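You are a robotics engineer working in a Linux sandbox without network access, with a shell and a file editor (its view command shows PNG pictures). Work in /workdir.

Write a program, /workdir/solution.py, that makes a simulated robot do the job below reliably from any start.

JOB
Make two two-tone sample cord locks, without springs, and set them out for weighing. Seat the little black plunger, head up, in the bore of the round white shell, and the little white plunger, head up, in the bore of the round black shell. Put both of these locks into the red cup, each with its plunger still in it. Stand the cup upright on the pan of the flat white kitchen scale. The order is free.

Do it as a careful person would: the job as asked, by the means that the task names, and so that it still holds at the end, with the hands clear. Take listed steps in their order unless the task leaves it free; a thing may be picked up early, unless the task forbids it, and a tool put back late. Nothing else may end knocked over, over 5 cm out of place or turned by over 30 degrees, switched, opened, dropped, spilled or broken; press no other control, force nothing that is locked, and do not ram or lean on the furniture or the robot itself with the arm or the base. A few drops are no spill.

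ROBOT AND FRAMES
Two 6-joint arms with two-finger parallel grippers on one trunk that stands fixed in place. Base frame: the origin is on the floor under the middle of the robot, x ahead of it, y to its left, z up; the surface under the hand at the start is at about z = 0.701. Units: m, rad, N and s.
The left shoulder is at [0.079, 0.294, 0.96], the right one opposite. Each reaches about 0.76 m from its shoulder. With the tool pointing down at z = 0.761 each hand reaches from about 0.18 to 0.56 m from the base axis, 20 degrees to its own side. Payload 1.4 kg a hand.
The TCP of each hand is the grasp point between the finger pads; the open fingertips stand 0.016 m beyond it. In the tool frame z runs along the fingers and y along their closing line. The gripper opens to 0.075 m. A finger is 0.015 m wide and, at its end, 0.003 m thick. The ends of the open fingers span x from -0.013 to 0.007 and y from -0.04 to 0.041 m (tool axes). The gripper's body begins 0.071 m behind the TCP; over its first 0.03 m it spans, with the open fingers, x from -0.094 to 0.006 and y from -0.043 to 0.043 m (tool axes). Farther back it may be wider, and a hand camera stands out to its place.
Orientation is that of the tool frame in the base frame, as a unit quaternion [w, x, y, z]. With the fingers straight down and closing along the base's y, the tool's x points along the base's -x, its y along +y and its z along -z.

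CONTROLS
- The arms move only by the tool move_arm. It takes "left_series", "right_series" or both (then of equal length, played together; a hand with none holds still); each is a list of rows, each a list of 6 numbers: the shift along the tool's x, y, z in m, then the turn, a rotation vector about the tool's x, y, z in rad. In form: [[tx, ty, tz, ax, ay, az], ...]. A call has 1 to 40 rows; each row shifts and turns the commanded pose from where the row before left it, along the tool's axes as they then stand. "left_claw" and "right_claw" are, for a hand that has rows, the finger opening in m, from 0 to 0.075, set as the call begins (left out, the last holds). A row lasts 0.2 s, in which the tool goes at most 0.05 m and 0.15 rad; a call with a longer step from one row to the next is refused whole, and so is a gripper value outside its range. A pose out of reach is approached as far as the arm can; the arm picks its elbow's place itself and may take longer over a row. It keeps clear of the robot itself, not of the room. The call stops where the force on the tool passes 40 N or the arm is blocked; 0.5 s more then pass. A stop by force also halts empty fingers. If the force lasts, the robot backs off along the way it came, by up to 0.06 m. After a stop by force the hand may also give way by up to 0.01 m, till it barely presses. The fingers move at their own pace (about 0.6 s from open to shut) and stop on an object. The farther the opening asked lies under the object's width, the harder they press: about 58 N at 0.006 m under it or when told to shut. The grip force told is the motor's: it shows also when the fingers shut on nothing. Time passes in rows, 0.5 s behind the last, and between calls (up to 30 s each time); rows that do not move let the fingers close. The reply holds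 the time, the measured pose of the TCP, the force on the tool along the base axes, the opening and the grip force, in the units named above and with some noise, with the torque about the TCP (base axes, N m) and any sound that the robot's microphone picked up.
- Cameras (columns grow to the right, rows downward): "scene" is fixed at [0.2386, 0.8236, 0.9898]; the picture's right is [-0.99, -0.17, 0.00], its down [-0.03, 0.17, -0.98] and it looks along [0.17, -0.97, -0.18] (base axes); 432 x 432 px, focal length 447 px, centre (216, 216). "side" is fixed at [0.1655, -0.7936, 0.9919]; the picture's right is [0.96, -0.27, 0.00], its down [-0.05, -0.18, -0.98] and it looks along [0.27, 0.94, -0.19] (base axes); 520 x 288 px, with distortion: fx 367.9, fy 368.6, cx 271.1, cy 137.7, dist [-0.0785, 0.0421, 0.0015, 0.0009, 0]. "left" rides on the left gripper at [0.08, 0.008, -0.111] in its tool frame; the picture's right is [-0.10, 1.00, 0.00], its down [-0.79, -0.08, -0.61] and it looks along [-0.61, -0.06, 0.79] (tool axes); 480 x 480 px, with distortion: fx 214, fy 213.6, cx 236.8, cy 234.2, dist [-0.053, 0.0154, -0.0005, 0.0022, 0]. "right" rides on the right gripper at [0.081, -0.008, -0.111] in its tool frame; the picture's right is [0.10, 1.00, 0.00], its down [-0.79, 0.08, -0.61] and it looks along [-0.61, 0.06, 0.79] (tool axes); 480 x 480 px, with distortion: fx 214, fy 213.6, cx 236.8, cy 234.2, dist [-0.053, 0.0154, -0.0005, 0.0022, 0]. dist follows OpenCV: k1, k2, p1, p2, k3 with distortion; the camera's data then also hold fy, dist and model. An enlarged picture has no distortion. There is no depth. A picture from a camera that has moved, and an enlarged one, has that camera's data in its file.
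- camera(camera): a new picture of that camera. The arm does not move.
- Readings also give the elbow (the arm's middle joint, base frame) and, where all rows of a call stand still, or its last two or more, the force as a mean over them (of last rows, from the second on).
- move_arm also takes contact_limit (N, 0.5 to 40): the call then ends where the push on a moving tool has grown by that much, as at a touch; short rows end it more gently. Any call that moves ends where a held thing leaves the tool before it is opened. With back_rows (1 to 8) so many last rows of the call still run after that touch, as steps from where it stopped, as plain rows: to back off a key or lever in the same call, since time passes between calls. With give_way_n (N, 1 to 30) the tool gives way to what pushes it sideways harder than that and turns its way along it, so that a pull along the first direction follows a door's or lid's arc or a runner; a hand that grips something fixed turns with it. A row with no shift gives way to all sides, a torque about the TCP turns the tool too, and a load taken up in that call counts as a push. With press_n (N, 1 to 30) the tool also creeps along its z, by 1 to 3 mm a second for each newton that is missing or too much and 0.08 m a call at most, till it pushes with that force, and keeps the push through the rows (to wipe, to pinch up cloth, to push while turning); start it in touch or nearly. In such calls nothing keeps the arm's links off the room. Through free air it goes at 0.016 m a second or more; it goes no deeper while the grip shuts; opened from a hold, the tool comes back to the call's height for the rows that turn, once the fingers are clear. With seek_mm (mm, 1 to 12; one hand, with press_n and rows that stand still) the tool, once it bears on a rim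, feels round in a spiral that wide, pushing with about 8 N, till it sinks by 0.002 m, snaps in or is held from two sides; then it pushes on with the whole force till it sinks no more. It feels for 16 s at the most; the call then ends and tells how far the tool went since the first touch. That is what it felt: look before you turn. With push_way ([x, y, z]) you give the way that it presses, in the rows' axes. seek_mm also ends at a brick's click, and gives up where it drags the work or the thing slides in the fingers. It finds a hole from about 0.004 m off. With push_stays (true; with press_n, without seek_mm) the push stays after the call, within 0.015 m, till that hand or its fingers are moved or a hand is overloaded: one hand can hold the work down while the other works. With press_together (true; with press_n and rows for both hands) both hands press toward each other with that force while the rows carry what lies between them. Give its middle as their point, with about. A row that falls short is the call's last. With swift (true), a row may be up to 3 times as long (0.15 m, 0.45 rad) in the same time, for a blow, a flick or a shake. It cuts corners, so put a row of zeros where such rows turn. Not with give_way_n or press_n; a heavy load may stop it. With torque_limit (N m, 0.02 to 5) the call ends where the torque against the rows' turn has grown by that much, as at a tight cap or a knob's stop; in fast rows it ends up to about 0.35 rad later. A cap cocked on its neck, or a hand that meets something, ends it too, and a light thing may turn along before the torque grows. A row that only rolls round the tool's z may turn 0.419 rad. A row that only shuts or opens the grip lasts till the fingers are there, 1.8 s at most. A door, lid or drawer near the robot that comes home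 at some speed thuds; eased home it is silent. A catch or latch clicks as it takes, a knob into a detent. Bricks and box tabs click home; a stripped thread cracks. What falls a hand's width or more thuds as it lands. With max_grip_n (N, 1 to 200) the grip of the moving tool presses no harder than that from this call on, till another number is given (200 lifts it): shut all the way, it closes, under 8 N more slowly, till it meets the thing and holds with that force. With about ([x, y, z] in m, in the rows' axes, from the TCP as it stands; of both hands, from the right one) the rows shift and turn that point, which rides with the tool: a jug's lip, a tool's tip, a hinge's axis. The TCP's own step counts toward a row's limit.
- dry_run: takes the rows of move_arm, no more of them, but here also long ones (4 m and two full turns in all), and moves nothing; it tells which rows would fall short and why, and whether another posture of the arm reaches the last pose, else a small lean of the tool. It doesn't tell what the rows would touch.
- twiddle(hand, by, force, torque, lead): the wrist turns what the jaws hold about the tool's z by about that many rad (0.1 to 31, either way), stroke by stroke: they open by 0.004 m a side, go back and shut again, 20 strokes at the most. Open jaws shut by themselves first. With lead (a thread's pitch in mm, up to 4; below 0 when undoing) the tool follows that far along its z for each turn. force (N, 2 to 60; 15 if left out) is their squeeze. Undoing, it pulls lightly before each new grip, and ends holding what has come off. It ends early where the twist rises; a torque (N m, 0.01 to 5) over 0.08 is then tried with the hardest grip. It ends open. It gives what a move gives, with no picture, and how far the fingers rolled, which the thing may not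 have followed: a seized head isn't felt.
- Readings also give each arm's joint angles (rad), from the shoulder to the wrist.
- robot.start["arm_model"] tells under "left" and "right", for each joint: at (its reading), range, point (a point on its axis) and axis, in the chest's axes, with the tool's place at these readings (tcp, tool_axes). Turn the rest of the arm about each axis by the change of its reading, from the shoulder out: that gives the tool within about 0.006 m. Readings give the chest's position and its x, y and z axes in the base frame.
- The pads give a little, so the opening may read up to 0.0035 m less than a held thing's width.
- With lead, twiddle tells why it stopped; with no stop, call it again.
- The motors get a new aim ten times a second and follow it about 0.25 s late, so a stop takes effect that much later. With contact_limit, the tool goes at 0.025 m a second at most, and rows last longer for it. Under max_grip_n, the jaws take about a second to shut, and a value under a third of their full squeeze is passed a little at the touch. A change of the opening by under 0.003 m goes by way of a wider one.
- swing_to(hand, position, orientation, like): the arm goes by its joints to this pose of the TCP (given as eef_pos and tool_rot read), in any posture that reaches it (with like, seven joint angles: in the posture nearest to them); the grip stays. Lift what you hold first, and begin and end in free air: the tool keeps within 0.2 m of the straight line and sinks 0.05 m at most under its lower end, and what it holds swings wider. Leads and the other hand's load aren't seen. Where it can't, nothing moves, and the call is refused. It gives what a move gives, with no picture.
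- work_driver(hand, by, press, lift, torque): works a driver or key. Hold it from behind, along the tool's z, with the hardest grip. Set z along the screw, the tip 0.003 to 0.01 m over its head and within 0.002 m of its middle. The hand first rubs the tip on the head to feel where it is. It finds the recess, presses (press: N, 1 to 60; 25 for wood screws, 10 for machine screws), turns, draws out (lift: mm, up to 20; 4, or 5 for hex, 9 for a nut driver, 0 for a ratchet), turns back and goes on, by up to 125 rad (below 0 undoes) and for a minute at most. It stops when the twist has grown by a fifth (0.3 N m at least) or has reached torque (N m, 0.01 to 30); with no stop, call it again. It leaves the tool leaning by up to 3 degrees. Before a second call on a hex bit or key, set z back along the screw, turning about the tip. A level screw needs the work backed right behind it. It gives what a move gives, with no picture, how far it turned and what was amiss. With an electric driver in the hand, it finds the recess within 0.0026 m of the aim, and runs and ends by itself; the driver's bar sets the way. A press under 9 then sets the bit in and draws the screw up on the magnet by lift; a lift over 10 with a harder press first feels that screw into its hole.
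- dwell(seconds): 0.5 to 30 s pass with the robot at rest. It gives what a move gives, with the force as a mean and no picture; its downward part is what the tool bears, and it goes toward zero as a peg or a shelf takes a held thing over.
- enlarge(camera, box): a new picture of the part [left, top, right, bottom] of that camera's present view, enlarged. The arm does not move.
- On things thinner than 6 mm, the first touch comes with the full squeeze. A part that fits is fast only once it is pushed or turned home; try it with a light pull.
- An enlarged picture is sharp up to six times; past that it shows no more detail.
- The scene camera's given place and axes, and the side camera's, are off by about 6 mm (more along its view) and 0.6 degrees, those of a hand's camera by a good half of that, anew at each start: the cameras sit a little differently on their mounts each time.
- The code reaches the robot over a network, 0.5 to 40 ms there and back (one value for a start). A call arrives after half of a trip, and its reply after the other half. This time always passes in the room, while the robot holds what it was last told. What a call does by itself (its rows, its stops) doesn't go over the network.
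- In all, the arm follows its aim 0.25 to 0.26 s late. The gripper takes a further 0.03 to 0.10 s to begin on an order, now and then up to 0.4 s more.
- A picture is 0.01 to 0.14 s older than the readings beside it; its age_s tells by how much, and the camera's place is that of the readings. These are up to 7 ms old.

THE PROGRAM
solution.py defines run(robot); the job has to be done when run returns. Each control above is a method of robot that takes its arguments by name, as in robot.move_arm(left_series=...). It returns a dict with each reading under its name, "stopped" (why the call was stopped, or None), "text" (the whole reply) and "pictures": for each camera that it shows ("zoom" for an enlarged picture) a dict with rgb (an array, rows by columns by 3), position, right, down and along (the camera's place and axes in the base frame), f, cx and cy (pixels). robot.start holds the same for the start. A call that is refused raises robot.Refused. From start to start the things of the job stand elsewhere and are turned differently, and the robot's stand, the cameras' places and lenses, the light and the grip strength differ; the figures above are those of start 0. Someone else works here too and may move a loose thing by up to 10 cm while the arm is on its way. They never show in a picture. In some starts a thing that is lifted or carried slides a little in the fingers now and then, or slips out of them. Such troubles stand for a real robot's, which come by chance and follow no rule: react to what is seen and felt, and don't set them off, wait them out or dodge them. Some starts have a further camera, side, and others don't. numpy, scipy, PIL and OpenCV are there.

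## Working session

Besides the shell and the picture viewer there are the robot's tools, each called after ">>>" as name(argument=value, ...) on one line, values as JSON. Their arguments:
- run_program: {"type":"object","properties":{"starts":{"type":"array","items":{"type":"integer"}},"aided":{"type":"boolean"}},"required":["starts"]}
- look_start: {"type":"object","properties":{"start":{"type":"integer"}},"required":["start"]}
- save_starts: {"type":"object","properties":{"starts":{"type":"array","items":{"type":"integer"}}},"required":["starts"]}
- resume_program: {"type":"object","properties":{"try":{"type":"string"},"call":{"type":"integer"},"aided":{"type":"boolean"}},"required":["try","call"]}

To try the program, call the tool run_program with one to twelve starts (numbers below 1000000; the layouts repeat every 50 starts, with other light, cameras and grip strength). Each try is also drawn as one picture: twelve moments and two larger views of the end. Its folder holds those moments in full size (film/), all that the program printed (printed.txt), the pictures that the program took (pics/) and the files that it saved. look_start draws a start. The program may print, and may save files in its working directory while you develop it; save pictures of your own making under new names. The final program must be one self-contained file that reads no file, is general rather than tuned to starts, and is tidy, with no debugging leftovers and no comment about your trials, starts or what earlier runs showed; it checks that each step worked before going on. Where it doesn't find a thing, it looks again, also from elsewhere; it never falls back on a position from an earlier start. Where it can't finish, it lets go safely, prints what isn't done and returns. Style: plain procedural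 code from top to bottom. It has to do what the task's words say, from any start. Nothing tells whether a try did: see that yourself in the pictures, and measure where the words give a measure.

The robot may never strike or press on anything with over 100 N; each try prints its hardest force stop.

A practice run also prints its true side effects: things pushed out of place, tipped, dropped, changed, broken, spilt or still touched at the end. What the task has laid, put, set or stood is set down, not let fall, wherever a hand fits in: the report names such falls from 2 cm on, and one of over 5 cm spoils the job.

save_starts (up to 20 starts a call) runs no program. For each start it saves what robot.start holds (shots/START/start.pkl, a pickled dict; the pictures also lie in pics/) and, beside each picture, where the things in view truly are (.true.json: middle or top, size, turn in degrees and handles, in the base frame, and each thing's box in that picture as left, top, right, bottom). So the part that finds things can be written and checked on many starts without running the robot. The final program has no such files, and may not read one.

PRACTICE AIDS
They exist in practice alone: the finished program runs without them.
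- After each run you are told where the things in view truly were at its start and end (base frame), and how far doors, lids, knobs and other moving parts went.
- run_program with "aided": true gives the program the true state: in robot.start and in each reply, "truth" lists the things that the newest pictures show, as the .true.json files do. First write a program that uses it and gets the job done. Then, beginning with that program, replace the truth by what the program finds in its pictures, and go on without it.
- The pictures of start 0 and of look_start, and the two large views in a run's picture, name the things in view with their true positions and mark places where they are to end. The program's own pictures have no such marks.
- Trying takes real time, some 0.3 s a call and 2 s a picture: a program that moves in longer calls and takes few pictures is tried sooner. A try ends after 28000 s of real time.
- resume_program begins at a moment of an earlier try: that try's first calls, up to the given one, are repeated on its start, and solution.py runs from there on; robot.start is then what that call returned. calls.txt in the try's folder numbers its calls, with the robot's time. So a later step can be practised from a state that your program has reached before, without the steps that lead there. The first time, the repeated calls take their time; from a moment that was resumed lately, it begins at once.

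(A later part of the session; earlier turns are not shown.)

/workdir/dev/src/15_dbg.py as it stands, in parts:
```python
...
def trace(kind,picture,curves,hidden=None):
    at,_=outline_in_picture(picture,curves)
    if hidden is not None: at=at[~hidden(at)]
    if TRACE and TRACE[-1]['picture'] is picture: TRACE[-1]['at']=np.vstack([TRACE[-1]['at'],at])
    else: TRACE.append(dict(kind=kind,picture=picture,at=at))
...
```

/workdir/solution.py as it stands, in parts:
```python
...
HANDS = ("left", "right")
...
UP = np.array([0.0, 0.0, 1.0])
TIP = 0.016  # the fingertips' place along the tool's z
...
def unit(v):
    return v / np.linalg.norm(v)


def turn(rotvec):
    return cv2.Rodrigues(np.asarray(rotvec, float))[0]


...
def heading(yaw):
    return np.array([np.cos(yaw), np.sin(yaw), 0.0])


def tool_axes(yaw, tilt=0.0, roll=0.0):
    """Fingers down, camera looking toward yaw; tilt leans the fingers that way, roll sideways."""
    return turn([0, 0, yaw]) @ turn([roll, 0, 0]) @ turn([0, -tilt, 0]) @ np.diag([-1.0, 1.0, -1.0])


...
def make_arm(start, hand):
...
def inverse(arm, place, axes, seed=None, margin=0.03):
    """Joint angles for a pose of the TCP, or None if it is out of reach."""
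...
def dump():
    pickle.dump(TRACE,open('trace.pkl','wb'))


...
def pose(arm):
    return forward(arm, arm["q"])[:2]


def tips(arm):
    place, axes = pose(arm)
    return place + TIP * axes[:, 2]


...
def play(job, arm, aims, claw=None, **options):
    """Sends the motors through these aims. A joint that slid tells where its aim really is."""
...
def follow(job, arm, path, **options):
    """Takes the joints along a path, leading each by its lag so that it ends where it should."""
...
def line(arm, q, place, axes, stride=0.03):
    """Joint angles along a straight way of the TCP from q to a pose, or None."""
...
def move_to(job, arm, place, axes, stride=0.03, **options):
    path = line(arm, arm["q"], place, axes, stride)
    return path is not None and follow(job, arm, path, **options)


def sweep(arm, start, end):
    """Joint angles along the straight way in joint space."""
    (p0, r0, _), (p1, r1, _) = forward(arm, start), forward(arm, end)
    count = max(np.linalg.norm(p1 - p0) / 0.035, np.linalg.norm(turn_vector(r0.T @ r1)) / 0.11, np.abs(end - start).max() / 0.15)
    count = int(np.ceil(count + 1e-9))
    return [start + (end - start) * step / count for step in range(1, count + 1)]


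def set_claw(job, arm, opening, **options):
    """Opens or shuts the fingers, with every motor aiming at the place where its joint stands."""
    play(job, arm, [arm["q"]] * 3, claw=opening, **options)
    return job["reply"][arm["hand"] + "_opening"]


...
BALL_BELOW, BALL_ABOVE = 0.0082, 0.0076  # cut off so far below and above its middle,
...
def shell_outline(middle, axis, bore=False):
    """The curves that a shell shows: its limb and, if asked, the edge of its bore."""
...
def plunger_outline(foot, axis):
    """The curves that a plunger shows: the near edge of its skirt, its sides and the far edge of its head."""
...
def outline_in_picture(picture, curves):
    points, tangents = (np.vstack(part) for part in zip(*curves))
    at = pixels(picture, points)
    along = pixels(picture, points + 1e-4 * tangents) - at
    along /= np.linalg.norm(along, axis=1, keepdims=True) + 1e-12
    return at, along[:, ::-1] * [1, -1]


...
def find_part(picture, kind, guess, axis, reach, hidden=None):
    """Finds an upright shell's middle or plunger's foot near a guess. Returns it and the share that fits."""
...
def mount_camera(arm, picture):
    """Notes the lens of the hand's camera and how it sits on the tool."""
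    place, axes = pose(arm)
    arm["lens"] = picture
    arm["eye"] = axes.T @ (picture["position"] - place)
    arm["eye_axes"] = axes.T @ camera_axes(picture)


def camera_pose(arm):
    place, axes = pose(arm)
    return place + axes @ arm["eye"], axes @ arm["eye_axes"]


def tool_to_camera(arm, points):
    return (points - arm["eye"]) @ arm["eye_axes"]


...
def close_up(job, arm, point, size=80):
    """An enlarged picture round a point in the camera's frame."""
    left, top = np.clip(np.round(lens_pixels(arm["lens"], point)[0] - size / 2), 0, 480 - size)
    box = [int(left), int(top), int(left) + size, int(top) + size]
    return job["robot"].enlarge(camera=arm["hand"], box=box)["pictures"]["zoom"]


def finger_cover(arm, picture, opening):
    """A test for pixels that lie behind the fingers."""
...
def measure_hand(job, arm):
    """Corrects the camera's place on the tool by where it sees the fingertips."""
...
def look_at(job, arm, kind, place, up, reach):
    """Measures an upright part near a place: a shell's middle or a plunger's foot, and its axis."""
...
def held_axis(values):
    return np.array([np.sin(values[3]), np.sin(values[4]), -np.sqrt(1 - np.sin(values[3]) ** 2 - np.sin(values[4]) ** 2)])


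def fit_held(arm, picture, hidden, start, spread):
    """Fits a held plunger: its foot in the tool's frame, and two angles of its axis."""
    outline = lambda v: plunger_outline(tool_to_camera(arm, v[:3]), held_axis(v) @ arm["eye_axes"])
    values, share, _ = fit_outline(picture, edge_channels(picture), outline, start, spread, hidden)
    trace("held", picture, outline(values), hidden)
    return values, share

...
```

>>> run_program(starts=[0,3,4,5], aided=true)

```text
start 0: the program ran to its end; ended at 85 s after 116 calls; force stops 0; side effects: none; picture: runs/014_start0/film.png
truly, at the start (base frame, m): cord lock plunger middle [0.312, -0.017, 0.709], turned -18.0 degrees; shell bore top [0.344, 0.056, 0.702], turned -69.0 degrees; cord lock plunger middle [0.287, -0.134, 0.709], turned 135.0 degrees; shell bore top [0.244, 0.106, 0.702], turned -97.0 degrees; cord lock shell middle [0.244, 0.106, 0.709], turned -97.0 degrees; red cup for rejects middle [0.46, 0.14, 0.734], turned -90.0 degrees; cord lock shell middle [0.344, 0.056, 0.709], turned -69.0 degrees; kitchen scale pan top [0.658, 0.11, 0.719], turned -90.0 degrees; cord lock middle [0.458, 0.279, 0.718], turned 20.0 degrees; cord lock middle [0.473, 0.259, 0.718], turned -3.0 degrees; captive push button middle [0.459, 0.301, 0.724], slid to -0.0 (shut 0.0, open 0.003); cord lock middle [0.491, 0.259, 0.718], turned -14.0 degrees; cord lock middle [0.459, 0.301, 0.717], turned -157.0 degrees; captive push button middle [0.493, 0.266, 0.716], slid to -0.0 (shut 0.0, open 0.003); cord lock middle [0.489, 0.298, 0.718], turned 122.0 degrees; cord lock middle [0.463, 0.326, 0.718], turned 151.0 degrees
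truly, at the end (base frame, m): cord lock plunger middle [0.244, 0.106, 0.711], turned -132.0 degrees; shell bore top [0.347, 0.041, 0.711], turned 100.0 degrees; cord lock plunger middle [0.337, 0.027, 0.708], turned 169.0 degrees; shell bore top [0.244, 0.106, 0.702], turned -97.0 degrees; cord lock shell middle [0.244, 0.106, 0.709], turned -97.0 degrees; red cup for rejects middle [0.46, 0.14, 0.734], turned -90.0 degrees; cord lock shell middle [0.344, 0.036, 0.71], turned 100.0 degrees; kitchen scale pan top [0.658, 0.11, 0.719], turned -90.0 degrees; cord lock middle [0.489, 0.298, 0.718], turned 122.0 degrees; cord lock middle [0.473, 0.259, 0.718], turned -3.0 degrees; steel bowl middle [0.51, 0.302, 0.732], turned -90.0 degrees; captive push button middle [0.493, 0.266, 0.716], slid to -0.0 (shut 0.0, open 0.003); cord lock middle [0.491, 0.259, 0.718], turned -14.0 degrees; cord lock middle [0.508, 0.281, 0.718], turned -173.0 degrees; cord lock middle [0.531, 0.306, 0.718], turned -1.0 degrees; cord lock middle [0.549, 0.323, 0.718], turned -106.0 degrees
truly, parts that move: captive push button slides from 0 (shut) to 3 (open) mm: -0 at the start, -0 to -0 on the way, -0 at the end; kitchen scale tare button slides from 0 (shut) to 2 (open) mm: -0 at the start, -0 to -0 on the way, -0 at the end
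drop k 19 offset [-0.3   0.05] gap -0.9
   [('plunger', [0, 0, 7], 0), ('shell', [0, 0, 0], 0)]
   [('plunger', [-7, -29, -1], 105), ('shell', [0, -20, 1], 96)]
drop k 5 offset [0.06 0.81] gap 1.7
   [('plunger', [-1, -1, 10], 45), ('shell', [0, 0, 0], 0)]
   [('plunger', [0, 0, 2], 0), ('shell', [0, 0, 0], 0)]

start 3: the program ran to its end; ended at 88 s after 121 calls; force stops 0; side effects: none; picture: runs/014_start3/film.png
truly, at the start (base frame, m): cord lock plunger middle [0.282, 0.036, 0.709], turned -89.0 degrees; shell bore top [0.288, 0.262, 0.702], turned 109.0 degrees; cord lock plunger middle [0.269, -0.068, 0.709], turned -19.0 degrees; shell bore top [0.399, 0.109, 0.702], turned 107.0 degrees; cord lock shell middle [0.399, 0.109, 0.709], turned 107.0 degrees; red cup for rejects middle [0.51, 0.19, 0.734], turned -90.0 degrees; cord lock shell middle [0.288, 0.262, 0.709], turned 109.0 degrees; kitchen scale pan top [0.708, 0.16, 0.719], turned -90.0 degrees; cord lock middle [0.508, 0.329, 0.718], turned 20.0 degrees; cord lock middle [0.509, 0.35, 0.717], turned -157.0 degrees; cord lock middle [0.523, 0.309, 0.718], turned -3.0 degrees; cord lock middle [0.513, 0.376, 0.718], turned 151.0 degrees; cord lock middle [0.541, 0.309, 0.718], turned -14.0 degrees; cord lock middle [0.532, 0.374, 0.718], turned 180.0 degrees; cord lock middle [0.539, 0.348, 0.718], turned 122.0 degrees; cord lock middle [0.527, 0.398, 0.718], turned -66.0 degrees
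truly, at the end (base frame, m): cord lock plunger middle [0.289, 0.262, 0.711], turned -32.0 degrees; shell bore top [0.289, 0.262, 0.702], turned 109.0 degrees; cord lock plunger middle [0.38, 0.106, 0.709], turned 47.0 degrees; shell bore top [0.399, 0.109, 0.702], turned 107.0 degrees; cord lock shell middle [0.399, 0.109, 0.709], turned 107.0 degrees; red cup for rejects middle [0.51, 0.19, 0.734], turned -90.0 degrees; cord lock shell middle [0.289, 0.262, 0.709], turned 109.0 degrees; kitchen scale pan top [0.708, 0.16, 0.719], turned -90.0 degrees; cord lock middle [0.513, 0.376, 0.718], turned 151.0 degrees; cord lock middle [0.509, 0.35, 0.717], turned -157.0 degrees; cord lock middle [0.508, 0.329, 0.718], turned 20.0 degrees; cord lock middle [0.527, 0.398, 0.718], turned -66.0 degrees; cord lock middle [0.532, 0.374, 0.718], turned 180.0 degrees; cord lock middle [0.523, 0.309, 0.718], turned -3.0 degrees; captive push button middle [0.543, 0.353, 0.722], slid to -0.0 (shut 0.0, open 0.003); cord lock middle [0.539, 0.348, 0.718], turned 122.0 degrees
truly, parts that move: kitchen scale tare button slides from 0 (shut) to 2 (open) mm: -0 at the start, -0 to -0 on the way, -0 at the end; captive push button slides from 0 (shut) to 3 (open) mm: -0 at the start, -0 to -0 on the way, -0 at the end
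push k 13 offset [0.11 0.26] gap 1.3
 moved [ 0.67 -0.43 -5.99] None
   [('plunger', [1, 1, 16], 2), ('shell', [0, 0, 0], 0)]
   [('plunger', [-23, -2, 1], 154), ('shell', [0, 0, 0], 0)]
   [('plunger', [-19, -3, 0], 180), ('shell', [0, 0, 0], 0)]
push k 11 offset [0.15 1.1 ] gap 1.3
 moved [-0.29 -0.48 -7.6 ] None
   [('plunger', [-1, -1, 8], 8), ('shell', [0, 0, 0], 4)]
   [('plunger', [1, 0, 2], 0), ('shell', [1, 0, 0], 0)]
   [('plunger', [1, 0, 2], 0), ('shell', [1, 0, 0], 0)]

start 4: the program ran to its end; ended at 98 s after 105 calls; force stops 0; side effects: none; picture: runs/014_start4/film.png
truly, at the start (base frame, m): cord lock plunger middle [0.288, -0.077, 0.709], turned -18.0 degrees; shell bore top [0.245, 0.185, 0.702], turned -74.0 degrees; cord lock plunger middle [0.298, 0.069, 0.709], turned -80.0 degrees; shell bore top [0.319, 0.193, 0.702], turned -51.0 degrees; cord lock shell middle [0.319, 0.193, 0.709], turned -51.0 degrees; red cup for rejects middle [0.47, 0.197, 0.734], turned -179.0 degrees; cord lock shell middle [0.245, 0.185, 0.709], turned -74.0 degrees; kitchen scale pan top [0.658, 0.16, 0.719], turned -90.0 degrees; captive push button middle [0.459, 0.35, 0.724], slid to -0.0 (shut 0.0, open 0.003); cord lock middle [0.463, 0.376, 0.718], turned 151.0 degrees; cord lock middle [0.459, 0.35, 0.717], turned -157.0 degrees; cord lock middle [0.458, 0.329, 0.718], turned 20.0 degrees; cord lock middle [0.477, 0.398, 0.718], turned -66.0 degrees; cord lock middle [0.482, 0.374, 0.718], turned 180.0 degrees; captive push button middle [0.472, 0.317, 0.716], slid to -0.0 (shut 0.0, open 0.003); cord lock middle [0.473, 0.309, 0.718], turned -3.0 degrees
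truly, at the end (base frame, m): cord lock plunger middle [0.24, 0.179, 0.711], turned -1.0 degrees; shell bore top [0.24, 0.179, 0.702], turned -76.0 degrees; cord lock plunger middle [0.321, 0.197, 0.711], turned -54.0 degrees; shell bore top [0.321, 0.197, 0.702], turned -49.0 degrees; cord lock shell middle [0.321, 0.197, 0.709], turned -49.0 degrees; red cup for rejects middle [0.47, 0.197, 0.734], turned -179.0 degrees; cord lock shell middle [0.24, 0.179, 0.709], turned -76.0 degrees; kitchen scale pan top [0.658, 0.16, 0.719], turned -90.0 degrees; captive push button middle [0.459, 0.35, 0.724], slid to -0.0 (shut 0.0, open 0.003); cord lock middle [0.463, 0.376, 0.718], turned 151.0 degrees; cord lock middle [0.459, 0.35, 0.717], turned -157.0 degrees; cord lock middle [0.458, 0.329, 0.718], turned 20.0 degrees; cord lock middle [0.477, 0.398, 0.718], turned -66.0 degrees; cord lock middle [0.482, 0.374, 0.718], turned 180.0 degrees; captive push button middle [0.472, 0.317, 0.716], slid to -0.0 (shut 0.0, open 0.003); captive push button middle [0.5, 0.383, 0.724], slid to -0.0 (shut 0.0, open 0.003)
truly, parts that move: captive push button slides from 0 (shut) to 3 (open) mm: -0 at the start, -0 to -0 on the way, -0 at the end; kitchen scale tare button slides from 0 (shut) to 2 (open) mm: -0 at the start, -0 to -0 on the way, -0 at the end
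seek k 9 offset [-0.22  1.65] gap 2.2
 moved [  0.11  -0.51 -16.56] None ["left joints allow a turn about the tool's z of: [2.967, -1.222]", 'the left tool went since the first touch: [-0.0005, -0.0002, -0.0022]']
   [('plunger', [-3, -2, 10], 9), ('shell', [-4, -5, 1], 10)]
   [('plunger', [-5, -6, 2], 0), ('shell', [-5, -6, 0], 0)]
   [('plunger', [-5, -6, 2], 0), ('shell', [-5, -6, 0], 0)]
seek k 6 offset [ 1.52 -0.26] gap 2.3
 moved [  1.17   0.51 -11.12] stopped in row 3 (left hand): it sank and bears again, or is held from two sides; the commanded pose is now the measured one ["left joints allow a turn about the tool's z of: [1.047, -3.142]", 'the left tool went since the first touch: [0.0001, 0.0011, 0.0001]', 'stopped in row 3 (left hand): it sank and bears again, or is held from two sides; the commanded pose is now the measured one']
   [('plunger', [1, 3, 7], 5), ('shell', [1, 3, 1], 4)]
   [('plunger', [2, 3, 2], 0), ('shell', [2, 3, 0], 0)]
   [('plunger', [2, 4, 2], 0), ('shell', [2, 4, 0], 0)]

start 5: the program crashed; ended at 15 s after 18 calls; force stops 0; side effects: white plunger is still touched; picture: runs/014_start5/film.png
truly, at the start (base frame, m): cord lock plunger middle [0.394, -0.016, 0.709], turned 123.0 degrees; shell bore top [0.289, 0.236, 0.702], turned -1.0 degrees; cord lock plunger middle [0.283, -0.115, 0.709], turned -14.0 degrees; shell bore top [0.269, 0.084, 0.702], turned 10.0 degrees; cord lock shell middle [0.269, 0.084, 0.709], turned 10.0 degrees; red cup for rejects middle [0.428, 0.148, 0.734], turned 95.0 degrees; cord lock shell middle [0.289, 0.236, 0.709], turned -1.0 degrees; kitchen scale pan top [0.658, 0.11, 0.719], turned -90.0 degrees; captive push button middle [0.459, 0.3, 0.724], slid to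 -0.0 (shut 0.0, open 0.003); cord lock middle [0.458, 0.279, 0.718], turned 20.0 degrees; cord lock middle [0.459, 0.3, 0.717], turned -157.0 degrees; cord lock middle [0.463, 0.326, 0.718], turned 151.0 degrees; cord lock middle [0.473, 0.259, 0.718], turned -3.0 degrees; captive push button middle [0.472, 0.267, 0.716], slid to -0.0 (shut 0.0, open 0.003); cord lock middle [0.477, 0.348, 0.718], turned -66.0 degrees; cord lock middle [0.482, 0.324, 0.718], turned 180.0 degrees
truly, at the end (base frame, m): cord lock plunger middle [0.394, -0.016, 0.709], turned 123.0 degrees; shell bore top [0.289, 0.236, 0.702], turned -1.0 degrees; cord lock plunger middle [0.283, -0.115, 0.775], turned -14.0 degrees; shell bore top [0.269, 0.084, 0.702], turned 10.0 degrees; cord lock shell middle [0.269, 0.084, 0.709], turned 10.0 degrees; red cup for rejects middle [0.428, 0.148, 0.734], turned 95.0 degrees; cord lock shell middle [0.289, 0.236, 0.709], turned -1.0 degrees; kitchen scale pan top [0.658, 0.11, 0.719], turned -90.0 degrees; small spring middle [0.424, -0.04, 0.703], turned -90.0 degrees; small spring middle [0.396, 0.018, 0.703], turned -4.0 degrees; small spring middle [0.406, 0.009, 0.703], turned 176.0 degrees; small spring middle [0.388, 0.025, 0.703], turned -76.0 degrees; small spring middle [0.414, 0.016, 0.703], turned 114.0 degrees; small spring middle [0.405, 0.026, 0.703], turned -121.0 degrees; small spring middle [0.454, -0.028, 0.703], turned 122.0 degrees; small spring middle [0.402, 0.033, 0.703], turned 48.0 degrees
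truly, parts that move: captive push button slides from 0 (shut) to 3 (open) mm: -0 at the start, -0 to -0 on the way, -0 at the end; kitchen scale tare button slides from 0 (shut) to 2 (open) mm: -0 at the start, -0 to -0 on the way, -0 at the end
Traceback (most recent call last):
  File "solution.py", line 520, in run
    try: run2(robot)
         ~~~~^^^^^^^
  File "solution.py", line 549, in run2
    travel(job,arm,held[:3],S+UP*0.018+R@[-0.02,0,0]*[1,1,0],R)
    ~~~~~~^^^^^^^^^^^^^^^^^^^^^^^^^^^^^^^^^^^^^^^^^^^^^^^^^^^^^
  File "solution.py", line 507, in travel
    follow(job,arm,sweep(arm,arm['q'],q),**o)
                   ~~~~~^^^^^^^^^^^^^^^^
  File "solution.py", line 196, in sweep
    (p0, r0, _), (p1, r1, _) = forward(arm, start), forward(arm, end)
                                                    ~~~~~~~^^^^^^^^^^
  File "solution.py", line 64, in forward
    for point, axis, angle in zip(arm["points"], arm["axes"], q - arm["at"]):
                                                              ~~^~~~~~~~~~~
TypeError: unsupported operand type(s) for -: 'NoneType' and 'float'
```

```bash
cd /workdir && python3 - <<'E'
import pickle,subprocess,cv2,numpy as np
rows=[]
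for r in ('014_start0','014_start3','014_start4'):
    T=pickle.load(open(f'runs/{r}/trace.pkl','rb'));ims=[]
    for i,t in enumerate(T):
        if t['kind']=='after':
            for j in (i-2,i-1,i):
                a=T[j]['picture']['rgb'][100:380,100:380,::-1];a=cv2.resize((255*(a/255.)**0.7).astype(np.uint8),(266,266));cv2.putText(a,r[-1]+' '+T[j]['kind'],(3,14),0,0.5,(0,200,0),1);ims.append(a)
    rows.append(np.hstack(ims))
cv2.imwrite('view/a.png',np.vstack(rows))
E
grep -E '^[0-9]+ e' runs/014_start0/log.txt | head -22 | awk '{printf "%s e %.2f %.2f gap %s | ", $1,$3,$4,$6}'; python3 - <<'E'
import cv2
a=cv2.imread('/workdir/start0/pics/000_left.png');print(a.shape)
E
```

```text
0 e 3.39 -1.39 gap -0.91 | 1 e 0.56 -2.86 gap 6.93 | 2 e -0.74 -0.29 gap 4.13 | 3 e -0.41 -0.23 gap 1.36 | 4 e -0.25 0.49 gap 2.48 | 5 e 1.49 -3.77 gap 4.64 | 6 e -1.14 2.28 gap -4.34 | 7 e -1.71 2.89 gap -0.83 | 8 e 0.46 -2.13 gap 5.22 | 9 e -0.71 0.32 gap 1.98 | 10 e -0.66 1.68 gap 3.18 | 11 e 0.09 0.14 gap -1.33 | 12 e -0.09 0.61 gap -0.16 | 13 e 0.25 0.49 gap 0.85 | 14 e 0.66 -2.34 gap 2.38 | 15 e -0.14 1.03 gap 3.10 | 16 e -0.98 2.12 gap 0.02 | 17 e 0.58 -0.68 gap 0.43 | 18 e -0.82 1.21 gap 1.90 | 19 e 0.30 -0.05 gap -0.87 | 0 e 0.53 -0.54 gap 3.10 | 1 e -1.05 0.94 gap -0.00 | (480, 480, 3)
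```

View /workdir/view/a.png

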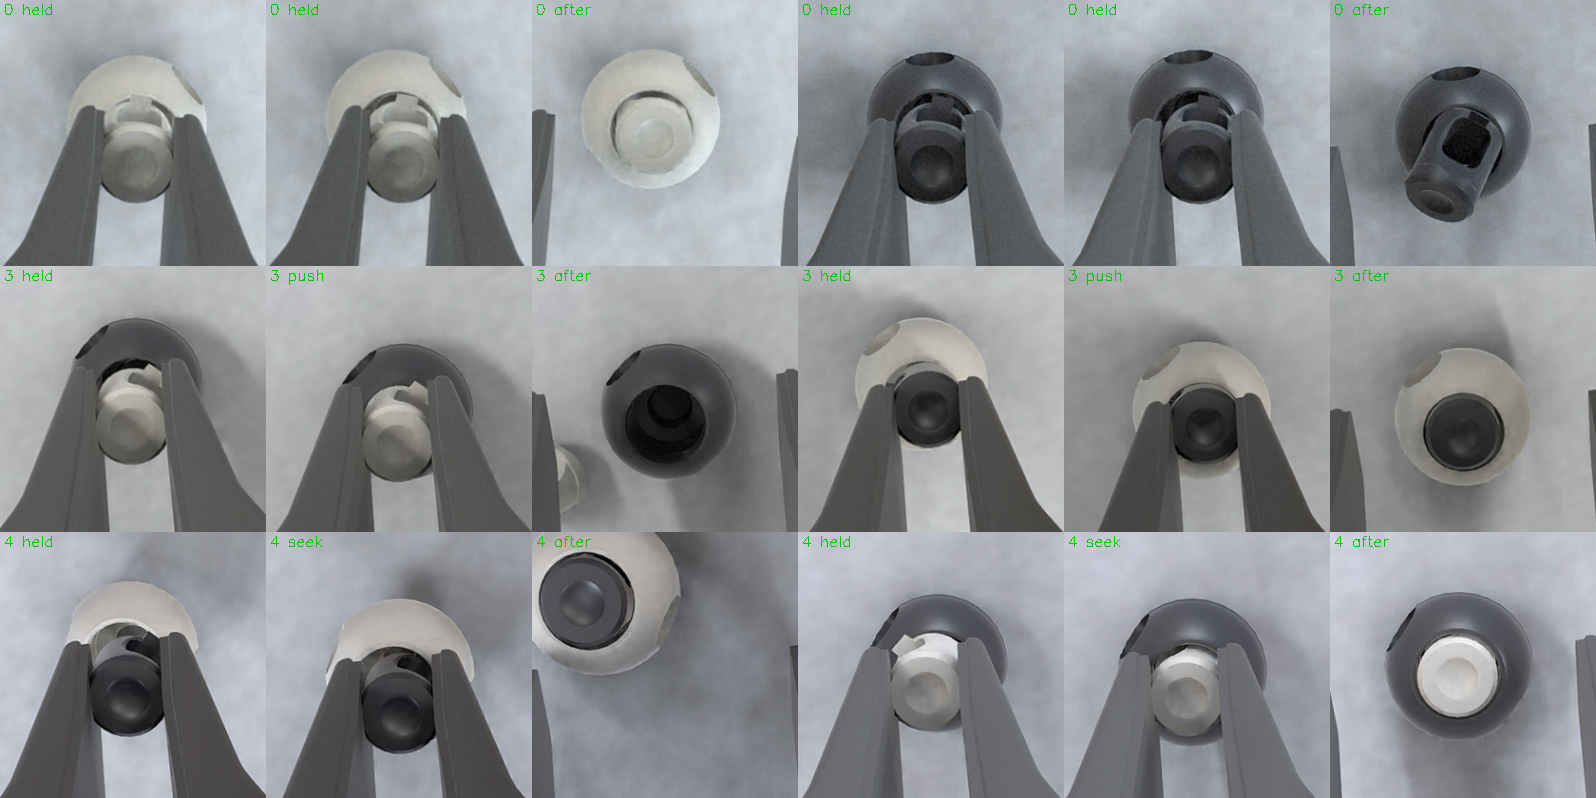

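```bash
cd /workdir && head -48 runs/014_start0/log.txt | python3 -c "
import sys,re
for l in sys.stdin:
    l=re.sub(r'(\d\.\d\d)\d+',r'\1',l.rstrip());print(l.split(' held [')[0])"
```

```text
right measured True
plunger 0.94 [-1.71 -1.89  1.79] [ 2.22  0.61 56.95]
 err [-2.86  2.8   7.6 ] 0.91 [ 2.28  0.68 56.95]
 err [ 0.32 -1.45 -0.02] 0.79 [ 0.51  1.71 56.97]
 err [-1.54  0.41 -0.47] 0.93 [ 2.23  0.88 56.95]
 err [ 0.8  -0.47 -1.12] 0.78 [ 0.45  1.67 56.97]
held [-2.36 -0.73 23.83 19.34  0.  ]
opening 0.00 33.3
held [-2.52 -0.12 23.99 19.5   0.84] 0.69
shell 0.83 [-0.7  -2.46  6.11] [ 3.68  0.79 56.88]
shell 0.75 [ 1.1  -3.76  6.94] [ 4.31  1.03 56.83] plunger axis [ 4.18  1.1  56.84]
0 e 3.38 -1.38 gap -0.91 share 0.85 B [-0.34 -2.19  7.6 ]
1 e 0.56 -2.86 gap 6.93 share 0.86 B [-1.27 -2.74  7.38]
2 e -0.73 -0.29 gap 4.13 share 0.82 B [ 0.32 -3.87  5.66]
3 e -0.41 -0.22 gap 1.36 share 0.86 B [ 0.28 -3.71  6.6 ]
   nudge want [ 2.72 -0.53] got [ 1.57  0.44 -2.94  6.81  3.23  2.01]
4 e -0.24 0.48 gap 2.48 share 0.81 B [-0.4  -3.42  5.86]
   nudge want [ 1.64 14.68] got [  0.18   0.83 -17.26   6.33   0.12  15.93]
5 e 1.49 -3.77 gap 4.64 share 0.83 B [-0.78 -3.2   7.07]
6 e -1.14 2.28 gap -4.34 share 0.89 B [-0.59 -3.42  6.48]
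7 e -1.71 2.89 gap -0.83 share 0.79 B [-0.46 -3.53  6.11]
8 e 0.45 -2.12 gap 5.22 share 0.87 B [-0.82 -3.71  6.63]
9 e -0.70 0.32 gap 1.98 share 0.84 B [ 0.57 -4.27  5.86]
   nudge want [ 4.64 15.89] got [ 1.2  -4.82  9.01 -1.1   4.97 16.02]
10 e -0.66 1.68 gap 3.18 share 0.86 B [ 0.24 -3.88  4.47]
11 e 0.08 0.13 gap -1.33 share 0.84 B [ 0.19 -3.31  5.  ]
12 e -0.09 0.61 gap -0.16 share 0.82 B [ 0.34 -3.8   5.81]
13 e 0.25 0.49 gap 0.85 share 0.83 B [ 0.38 -3.71  7.44]
   nudge want [-1.61  9.07] got [-0.79 -0.22 -4.15 -5.04 -3.12  5.02]
14 e 0.65 -2.34 gap 2.38 share 0.86 B [ 0.6  -3.95  6.92]
   nudge want [ -4.3  -63.62] got [ -0.07   0.45   0.05   6.79  -1.88 -57.97]
15 e -0.14 1.03 gap 3.10 share 0.84 B [ 0.26 -4.36  6.42]
16 e -0.97 2.12 gap 0.02 share 0.82 B [ 0.42 -3.95  4.39]
17 e 0.58 -0.67 gap 0.43 share 0.84 B [ 0.43 -3.96  6.59]
   nudge want [ -3.89 -23.71] got [ -0.47   3.08  -0.19   0.35  -3.37 -28.02]
18 e -0.82 1.21 gap 1.90 share 0.79 B [ 1.17 -4.1   4.05]
   nudge want [ 5.59 40.47] got [-0.07 -1.86  3.93 -3.16  5.05 40.02]
19 e 0.29 -0.04 gap -0.87 share 0.83 B [ 0.98 -3.99  6.31]
left measured True
plunger 0.75 [-1.17  3.84  2.14] [ 1.8  -1.1  56.96]
 err [-1.87 -2.47  6.  ] 0.77 [ 1.53 -1.42 56.96]
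 err [-0.74 -0.83  1.22] 0.72 [-1.35  0.25 56.98]
 err [1.13 0.24 0.59] 0.72 [-1.53 -0.01 56.98]
held [-2.11  0.27 25.52 19.85  0.  ]
opening 0.01 0.1
held [-2.22 -0.44 25.47 16.71  0.79] 0.82
shell 0.77 [0.39 6.23 6.43] [ 0.78 -1.87 56.96]
shell 0.77 [0.62 6.15 6.76] [ 0.78 -1.81 56.97] plunger axis [ 0.96 -2.08 56.95]
```

```bash
cd /workdir
cat > dev/exp_base.py <<'E'

def park(job,arm):
    sg=1 if arm['hand']=='left' else -1
    p,R=pose(arm)
    if p[2]<0.85: move_to(job,arm,np.r_[p[:2],0.87],R)
    follow(job,arm,sweep(arm,arm['q'],inverse(arm,np.array([0.3,0.4*sg,0.97]),tool_axes(0.3*sg))))
def put(job,arm,point,target,R,**o):
    ok=move_to(job,arm,target-R@point,R,**o)
    if not ok: print('move failed',target,job['reply']['stopped'])
    return ok
def travel(job,arm,point,target,R,**o):
    p,R0=pose(arm)
    if p[2]<0.78: move_to(job,arm,np.r_[p[:2],0.79],R0)
    q=inverse(arm,target-R@point+UP*0.05,R)
    follow(job,arm,sweep(arm,arm['q'],q),**o)
    return put(job,arm,point,target,R)
def through(job,arm,point,poses,stride=0.003,**o):
    path=[];q=arm['q']
    for P,R in poses:
        path+=line(arm,q,P-R@point,R,stride);q=path[-1]
    ok=follow(job,arm,path,**o)
    if not ok: print('stopped',job['reply']['stopped'])
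def run(robot):
    try: run2(robot)
    finally: dump()
def log(*a): print(*a,file=open('log.txt','a'))
def near(T,name,S):
    t=min((t for t in T if t['name']==name),key=lambda t:np.linalg.norm(t['centre']-S),default=None)
    return (np.array(t['centre']),t['tilt']) if t else (np.zeros(3),-1)
tip=np.array([0,0,TIP])
def bearing(arm,P):
    a=P-arm['points'][0];return np.arctan2(a[1],a[0])
def pick(job,arm,P,R,grip=15,depth=0.0095):
    travel(job,arm,tip,P+UP*0.035,R,claw=0.03)
    if 'measured' not in arm: arm['measured']=measure_hand(job,arm)
    f=look_at(job,arm,'plunger',P,UP,120)
    for k in range(5):
        put(job,arm,tip,f['place']+f['up']*(depth+(0.008 if k==0 else 0)),R)
        f=look_at(job,arm,'plunger',f['place'],f['up'],30)
        e=pose(arm)[1].T@(f['place']+f['up']*depth-tips(arm));log(' err',1000*e,round(f['share'],2),f['up']*57)
        if np.abs(e).max()<0.0012: break
    p,R=pose(arm);ax=R.T@f['up'];held=np.r_[R.T@(f['place']-p),np.arcsin(ax[0]),0];held[1]=0
    play(job,arm,[arm['q']]*7,claw=0.0,max_grip_n=grip)
    move_to(job,arm,p+UP*0.03,R)
    z=close_up(job,arm,tool_to_camera(arm,held[:3]));hid=finger_cover(arm,z,0.01)
    held,s=fit_held(arm,z,hid,held,[0.002,0.001,0.001,0.07,0.01]);log('held',held*[1000,1000,1000,57,57],s)
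    return held
def both(job,arm,held,B,up):
    eye,C=camera_pose(arm);g=C.T@(B-eye)
    z=close_up(job,arm,tool_to_camera(arm,held[:3]));hid=finger_cover(arm,z,0.01)
    mask=np.zeros((480,480),np.uint8);cv2.fillConvexPoly(mask,cv2.convexHull(outline_in_picture(z,plunger_outline(tool_to_camera(arm,held[:3]),held_axis(held)@arm['eye_axes']))[0].astype(np.int32)),1)
    mask=cv2.dilate(mask,np.ones((9,9),np.uint8))
    hid2=lambda at:hid(at)|(mask[tuple(np.clip(np.round(at).astype(int),0,479).T[::-1])]>0)
    X,s=find_part(z,'shell',g,C.T@up,40,hid2);trace('shell',z,shell_outline(X,up),hid2)
    return eye+C@X,s,z,hid
E
cat > dev/exp_t.py <<'E'
def run2(robot):
    job={'robot':robot};arms={h:make_arm(robot.start,h) for h in HANDS}
    for h in HANDS: mount_camera(arms[h],robot.start['pictures'][h]);park(job,arms[h])
    pl=[np.r_[t['centre'][:2],0.701] for t in robot.start['truth'] if t['name']=='cord lock plunger']
    sh=[np.r_[t['centre'][:2],0.7092] for t in robot.start['truth'] if t['name']=='cord lock shell']
    h='left';arm=arms[h];P=max(pl,key=lambda p:p[1]);S=min(sh,key=lambda p:p[0])
    TH=0.33;rng=np.random.default_rng(int(P[0]*1e4))
    held=pick(job,arm,P,tool_axes(bearing(arm,P)+0.4,TH))
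    yaw=bearing(arm,S)+0.5;R=tool_axes(yaw,0);hx=heading(yaw)
    travel(job,arm,held[:3],S+UP*0.02+hx*0.015,R)
    B,up=S,UP
    for trial in range(12):
        f=look_at(job,arm,'shell',B,up,120);up=f['up'];B=f['place']
        if f['share']<0.5: print('no shell');break
        hx=unit(hx-up*(hx@up));hy=np.cross(up,hx)
        R=pose(arm)[1];a=R@held_axis(held)
        R0=turn(np.cross(a,up)*np.arccos(a@up)/np.linalg.norm(np.cross(a,up)))@R;R1=turn(hy*TH)@R0
        low=lambda x,z,y=0:B+up*BALL_ABOVE+hx*(x-0.005*np.cos(TH))+up*(z+0.005*np.sin(TH))+hy*y
        through(job,arm,held[:3],[(low(-0.011,0.014),R1),(low(-0.005,0.008),R1)],0.01)
        B,s,z,hid=both(job,arm,held,B,up)
        through(job,arm,held[:3],[(low(-0.0005,0.0035),R1)],0.003)
        B,s,z,hid=both(job,arm,held,B,up)
        h2,s2=fit_held(arm,z,hid,held,[0.001,0.0005,0.0005,0.03,0.01])
        p,R=pose(arm);e1=1000*np.array([hx,hy,up])@(p+R@held[:3]-low(-0.0005,0.0035))
        oy=rng.choice([0,0,0.001,-0.001,0.002]);ox=0
        through(job,arm,held[:3],[(low(0.003+ox,0,oy),R1),(low(0.007+ox,-0.004,oy),R1)],0.002)
        p,R=pose(arm);e2=1000*np.array([hx,hy,up])@(p+R@held[:3]-low(0.007,-0.004))
        B0=B;B1,s,z,hid=both(job,arm,held,B+hx*0.001,up)
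        T=robot.camera(camera=h)['truth'];a,ta=near(T,'cord lock plunger',S);b,tb=near(T,'cord lock shell',S)
        msg=f'{trial} oy {oy*1000:.0f} e1 {e1.round(1)} e2 {e2.round(1)} seen {(1000*np.array([hx,hy,up])@(B1-B0)).round(1)} dz {1000*(a-b)[2]:.0f} tilts {ta} {tb}'
        through(job,arm,held[:3],[(B+up*(BALL_ABOVE-0.007)+hx*0.001+hy*oy,R0)],0.002)
        B1,s,z,hid=both(job,arm,held,B+hx*0.001,up)
        T=robot.camera(camera=h)['truth'];a,ta=near(T,'cord lock plunger',S);b,tb=near(T,'cord lock shell',S)
        msg+=f' | dz {1000*(a-b)[2]:.0f} tilts {ta} {tb}'
        p,R=pose(arm)
        through(job,arm,held[:3],[(p+R@held[:3]+up*0.016,R0),(B+up*0.022+hx*0.018,R1)],0.005)
        z=close_up(job,arm,tool_to_camera(arm,held[:3]));hid=finger_cover(arm,z,0.01);h0=held
        held,s=fit_held(arm,z,hid,held,[0.002,0.001,0.001,0.07,0.01])
        print(msg,'slid',((held-h0)*[1000,1000,1000,57,57])[[0,2,3]].round(1))
    set_claw(job,arm,0.03)
E
cat > dev/mk.sh <<'E'
#!/bin/sh
# mk.sh experiment-files : builds solution.py from the sources and an experiment
cd /workdir && cat dev/src/[1-8]*.py "$@" > solution.py && python3 -c "import ast;ast.parse(open('solution.py').read())"
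E
dev/mk.sh dev/exp_base.py dev/exp_t.py
```

```text
(no output)
```

>>> run_program(starts=[0,4], aided=true)

```text
start 0: the program ran to its end; ended at 100 s after 179 calls; force stops 0; side effects: none; picture: runs/015_start0/film.png
truly, at the start (base frame, m): cord lock plunger middle [0.312, -0.017, 0.709], turned -18.0 degrees; shell bore top [0.344, 0.056, 0.702], turned -69.0 degrees; cord lock plunger middle [0.287, -0.134, 0.709], turned 135.0 degrees; shell bore top [0.244, 0.106, 0.702], turned -97.0 degrees; cord lock shell middle [0.244, 0.106, 0.709], turned -97.0 degrees; red cup for rejects middle [0.46, 0.14, 0.734], turned -90.0 degrees; cord lock shell middle [0.344, 0.056, 0.709], turned -69.0 degrees; kitchen scale pan top [0.658, 0.11, 0.719], turned -90.0 degrees; cord lock middle [0.458, 0.279, 0.718], turned 20.0 degrees; cord lock middle [0.473, 0.259, 0.718], turned -3.0 degrees; captive push button middle [0.459, 0.301, 0.724], slid to -0.0 (shut 0.0, open 0.003); cord lock middle [0.491, 0.259, 0.718], turned -14.0 degrees; cord lock middle [0.459, 0.301, 0.717], turned -157.0 degrees; captive push button middle [0.493, 0.266, 0.716], slid to -0.0 (shut 0.0, open 0.003); cord lock middle [0.489, 0.298, 0.718], turned 122.0 degrees; cord lock middle [0.463, 0.326, 0.718], turned 151.0 degrees
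truly, at the end (base frame, m): cord lock plunger middle [0.27, 0.114, 0.709], turned -131.0 degrees; shell bore top [0.344, 0.056, 0.702], turned -69.0 degrees; cord lock plunger middle [0.287, -0.134, 0.709], turned 135.0 degrees; shell bore top [0.244, 0.106, 0.702], turned -97.0 degrees; cord lock shell middle [0.244, 0.106, 0.709], turned -97.0 degrees; red cup for rejects middle [0.46, 0.14, 0.734], turned -90.0 degrees; cord lock shell middle [0.344, 0.056, 0.709], turned -69.0 degrees; kitchen scale pan top [0.658, 0.11, 0.719], turned -90.0 degrees; cord lock middle [0.473, 0.259, 0.718], turned -3.0 degrees; cord lock middle [0.491, 0.259, 0.718], turned -14.0 degrees; captive push button middle [0.493, 0.266, 0.716], slid to -0.0 (shut 0.0, open 0.003); cord lock middle [0.489, 0.298, 0.718], turned 122.0 degrees; kitchen scale tare button middle [0.554, 0.055, 0.72], slid to -0.0 (shut 0.0, open 0.002); cord lock middle [0.508, 0.281, 0.718], turned -173.0 degrees; cord lock middle [0.535, 0.251, 0.718], turned 102.0 degrees; cord lock middle [0.528, 0.271, 0.718], turned -38.0 degrees
truly, parts that move: captive push button slides from 0 (shut) to 3 (open) mm: -0 at the start, -0 to -0 on the way, -0 at the end; kitchen scale tare button slides from 0 (shut) to 2 (open) mm: -0 at the start, -0 to -0 on the way, -0 at the end
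stopped None
stopped None
0 oy 2 e1 [ 1.3 -0.9  1.7] e2 [ 0.6  2.6 -0.1] seen [ 2.1 -0.8 -4.9] dz 18 tilts 28 0 | dz 19 tilts 20 0 slid [ 0.2 -0.8  2.2]
stopped None
stopped None
1 oy 2 e1 [-1.1 -1.8  0.1] e2 [-0.2  3.   0.4] seen [ 0.7 -0.3  0.9] dz 17 tilts 29 0 | dz 19 tilts 21 0 slid [ 0.1 -0.4  1. ]
stopped None
stopped None
2 oy 0 e1 [ 0.2 -0.1 -0.3] e2 [-1.1  0.9  2.3] seen [ 0.2 -0.4  0.2] dz 20 tilts 30 0 | dz 19 tilts 20 0 slid [ 0.3 -0.4 -0.3]
stopped None
stopped None
3 oy 2 e1 [-0.4 -0.  -0.6] e2 [-0.9  2.3  1.5] seen [ 0.1 -0.3  0.8] dz 18 tilts 29 0 | dz 19 tilts 21 0 slid [ 0.4 -0.6 -0. ]
stopped None
stopped None
4 oy 0 e1 [-1.3 -0.  -1.2] e2 [-2.2  2.6  0.9] seen [  4.6  -2.8 -14.9] dz 18 tilts 30 0 | dz 18 tilts 21 0 slid [ 0.1 -0.2  0.1]
stopped None
stopped None
5 oy 0 e1 [ 0.5  0.3 -1.1] e2 [-1.2  0.3 -0.2] seen [ 0.8 -0.  -0.5] dz 17 tilts 30 0 | dz 19 tilts 21 0 slid [ 0.2 -0.3 -0.2]
stopped None
stopped None
6 oy 2 e1 [-0.2 -0.4  1.1] e2 [ 1.3 -0.4  1.1] seen [ 1.2 -0.7  0.1] dz 17 tilts 30 0 | dz 18 tilts 21 0 slid [ 0.3 -0.4 -0.4]
stopped None
stopped None
7 oy 0 e1 [ 0.7 -0.7 -3.5] e2 [-3.   2.1  0.6] seen [ 1.  -0.6 -4.1] dz 17 tilts 30 0 | dz 18 tilts 20 0 slid [ 0.1 -0.1 -0.4]
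stopped None
stopped None
8 oy -1 e1 [-2.2 -0.8 -0.9] e2 [ 1.  -0.9  2. ] seen [ 0.6  0.1 -0.6] dz 18 tilts 29 0 | dz 18 tilts 20 0 slid [-0.2  0.1  0.6]
stopped None
stopped None
9 oy -1 e1 [-1.   0.1 -0.2] e2 [-1.3 -0.8  0.2] seen [ 0.6  0.1 -1.1] dz 17 tilts 30 0 | dz 19 tilts 20 0 slid [ 0.   0.  -0.3]
stopped None
stopped None
10 oy 0 e1 [-1.6  0.1  0.9] e2 [ 0.1 -0.1 -0.7] seen [ 1.  -0.4  0.1] dz 16 tilts 30 0 | dz 19 tilts 20 0 slid [-0.  -0.1  0.4]
stopped None
stopped None
11 oy 1 e1 [-0.3 -0.3 -4.2] e2 [-1.3  3.  -0. ] seen [0.1 0.1 0. ] dz 17 tilts 30 0 | dz 18 tilts 20 0 slid [ 0.2 -0.2 -0.6]

start 4: the program ran to its end; ended at 92 s after 173 calls; force stops 0; side effects: none; picture: runs/015_start4/film.png
truly, at the start (base frame, m): cord lock plunger middle [0.288, -0.077, 0.709], turned -18.0 degrees; shell bore top [0.245, 0.185, 0.702], turned -74.0 degrees; cord lock plunger middle [0.298, 0.069, 0.709], turned -80.0 degrees; shell bore top [0.319, 0.193, 0.702], turned -51.0 degrees; cord lock shell middle [0.319, 0.193, 0.709], turned -51.0 degrees; red cup for rejects middle [0.47, 0.197, 0.734], turned -179.0 degrees; cord lock shell middle [0.245, 0.185, 0.709], turned -74.0 degrees; kitchen scale pan top [0.658, 0.16, 0.719], turned -90.0 degrees; captive push button middle [0.459, 0.35, 0.724], slid to -0.0 (shut 0.0, open 0.003); cord lock middle [0.463, 0.376, 0.718], turned 151.0 degrees; cord lock middle [0.459, 0.35, 0.717], turned -157.0 degrees; cord lock middle [0.458, 0.329, 0.718], turned 20.0 degrees; cord lock middle [0.477, 0.398, 0.718], turned -66.0 degrees; cord lock middle [0.482, 0.374, 0.718], turned 180.0 degrees; captive push button middle [0.472, 0.317, 0.716], slid to -0.0 (shut 0.0, open 0.003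); cord lock middle [0.473, 0.309, 0.718], turned -3.0 degrees
truly, at the end (base frame, m): cord lock plunger middle [0.288, -0.077, 0.709], turned -18.0 degrees; shell bore top [0.241, 0.188, 0.702], turned -75.0 degrees; cord lock plunger middle [0.212, 0.188, 0.706], turned -98.0 degrees; shell bore top [0.319, 0.193, 0.702], turned -51.0 degrees; cord lock shell middle [0.319, 0.193, 0.709], turned -51.0 degrees; red cup for rejects middle [0.47, 0.197, 0.734], turned -179.0 degrees; cord lock shell middle [0.241, 0.188, 0.709], turned -75.0 degrees; kitchen scale pan top [0.658, 0.16, 0.719], turned -90.0 degrees; cord lock middle [0.458, 0.329, 0.718], turned 20.0 degrees; cord lock middle [0.473, 0.309, 0.718], turned -3.0 degrees; captive push button middle [0.472, 0.317, 0.716], slid to -0.0 (shut 0.0, open 0.003); captive push button middle [0.459, 0.35, 0.724], slid to -0.0 (shut 0.0, open 0.003); cord lock middle [0.459, 0.35, 0.717], turned -157.0 degrees; cord lock middle [0.491, 0.309, 0.718], turned -14.0 degrees; captive push button middle [0.493, 0.316, 0.716], slid to -0.0 (shut 0.0, open 0.003); cord lock middle [0.463, 0.376, 0.718], turned 151.0 degrees
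truly, parts that move: captive push button slides from 0 (shut) to 3 (open) mm: -0 at the start, -0 to -0 on the way, -0 at the end; kitchen scale tare button slides from 0 (shut) to 2 (open) mm: -0 at the start, -0 to -0 on the way, -0 at the end
stopped None
stopped None
0 oy 1 e1 [-0.6  0.8  0.8] e2 [ 1.4 -0.7 -0.5] seen [ 1.3 -0.5  0.1] dz 12 tilts 26 12 | dz 13 tilts 22 7 slid [ 0.2  0.2 -2.5]
stopped None
stopped None
1 oy 1 e1 [-0.3 -0.2 -0.1] e2 [-1.6  0.6  0.6] seen [ 0.3  0.3 -0.2] dz 15 tilts 27 0 | dz 15 tilts 22 0 slid [-0.1  0.2  0.1]
stopped None
stopped None
2 oy 0 e1 [-0.9  0.5  0.8] e2 [0.6 0.4 0.5] seen [-0.1 -0.  -0.2] dz 15 tilts 24 0 | dz 14 tilts 22 0 slid [-0.1  0.2 -0.4]
stopped None
3 oy 0 e1 [-0.4  0.   0.2] e2 [ 1.9 -0.5  0.3] seen [ 0.7  0.3 -0.6] dz 15 tilts 23 0 | dz 14 tilts 22 0 slid [ 0.  -0.1  0.7]
stopped None
stopped None
4 oy 0 e1 [1.  0.4 0.5] e2 [-0.6 -0.   0.6] seen [ 0.5  0.  -0.2] dz 15 tilts 24 0 | dz 14 tilts 23 0 slid [ 0.  -0.1  0.2]
stopped None
stopped None
5 oy -1 e1 [ 0.1 -0.2  0.2] e2 [ 0.5 -0.4 -0.3] seen [ 0.1 -0.2 -0.3] dz 15 tilts 24 0 | dz 12 tilts 23 7 slid [ 0.1 -0.1 -0. ]
stopped None
stopped None
6 oy 0 e1 [-0.7  0.2 -0.1] e2 [-1.2 -1.2  0.5] seen [-0.   0.1  0.2] dz 14 tilts 30 4 | dz 14 tilts 24 3 slid [-0.1  0.2 -0.5]
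stopped None
stopped None
stopped None
stopped None
7 oy 1 e1 [ 2.  -0.6  1. ] e2 [-4.7 -0.9  7.8] seen [ 0.2 -0.1 -0.4] dz 23 tilts 23 0 | dz 23 tilts 23 0 slid [-0.1  0.   0.4]
stopped None
stopped None
8 oy 2 e1 [-0.2  0.8 -0.9] e2 [-0.1  1.6  0.9] seen [-0.1  0.2  0.2] dz 15 tilts 24 0 | dz 14 tilts 23 0 slid [ 0.1  0.  -0.8]
stopped None
stopped None
stopped None
stopped None
9 oy 0 e1 [ 8.8  1.8 -7.2] e2 [-1.5 -0.3  3.5] seen [-0.1  0.1 -0.3] dz 18 tilts 23 0 | dz 18 tilts 23 0 slid [-0.1  0.2  0.2]
stopped None
stopped None
10 oy 0 e1 [-2.5  0.8  1.2] e2 [-10.    0.7   8.7] seen [-0.1 -0.   0. ] dz 23 tilts 24 0 | dz 23 tilts 24 0 slid [ 0.4 -0.8  1. ]
stopped None
stopped None
stopped None
stopped None
11 oy 1 e1 [-6.4  1.2  7.7] e2 [-13.9   1.2  15.2] seen [-0.  0.  0.] dz 28 tilts 20 0 | dz 28 tilts 20 0 slid [ 0.2 -0.4  0.7]
```

```bash
cd /workdir && sed -i "s/if not ok: print('stopped',job\['reply'\]\['stopped'\])/if not ok: print('stopped',job['reply']['stopped'],[l for l in job['reply']['text'].split('\\\\n') if 'reach' in l]);raise SystemExit/" dev/exp_base.py && sed -i "s/S=min(sh,key=lambda p:p\[0\])/S=min(sh,key=lambda p:abs(p[0]-0.33))/; s/    set_claw(job,arm,0.03)$/    pass/" dev/exp_t.py && dev/mk.sh dev/exp_base.py dev/exp_t.py && grep -n "SystemExit" solution.py
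```

```text
510:    if not ok: print('stopped',job['reply']['stopped'],[l for l in job['reply']['text'].split('\n') if 'reach' in l]);raise SystemExit
```

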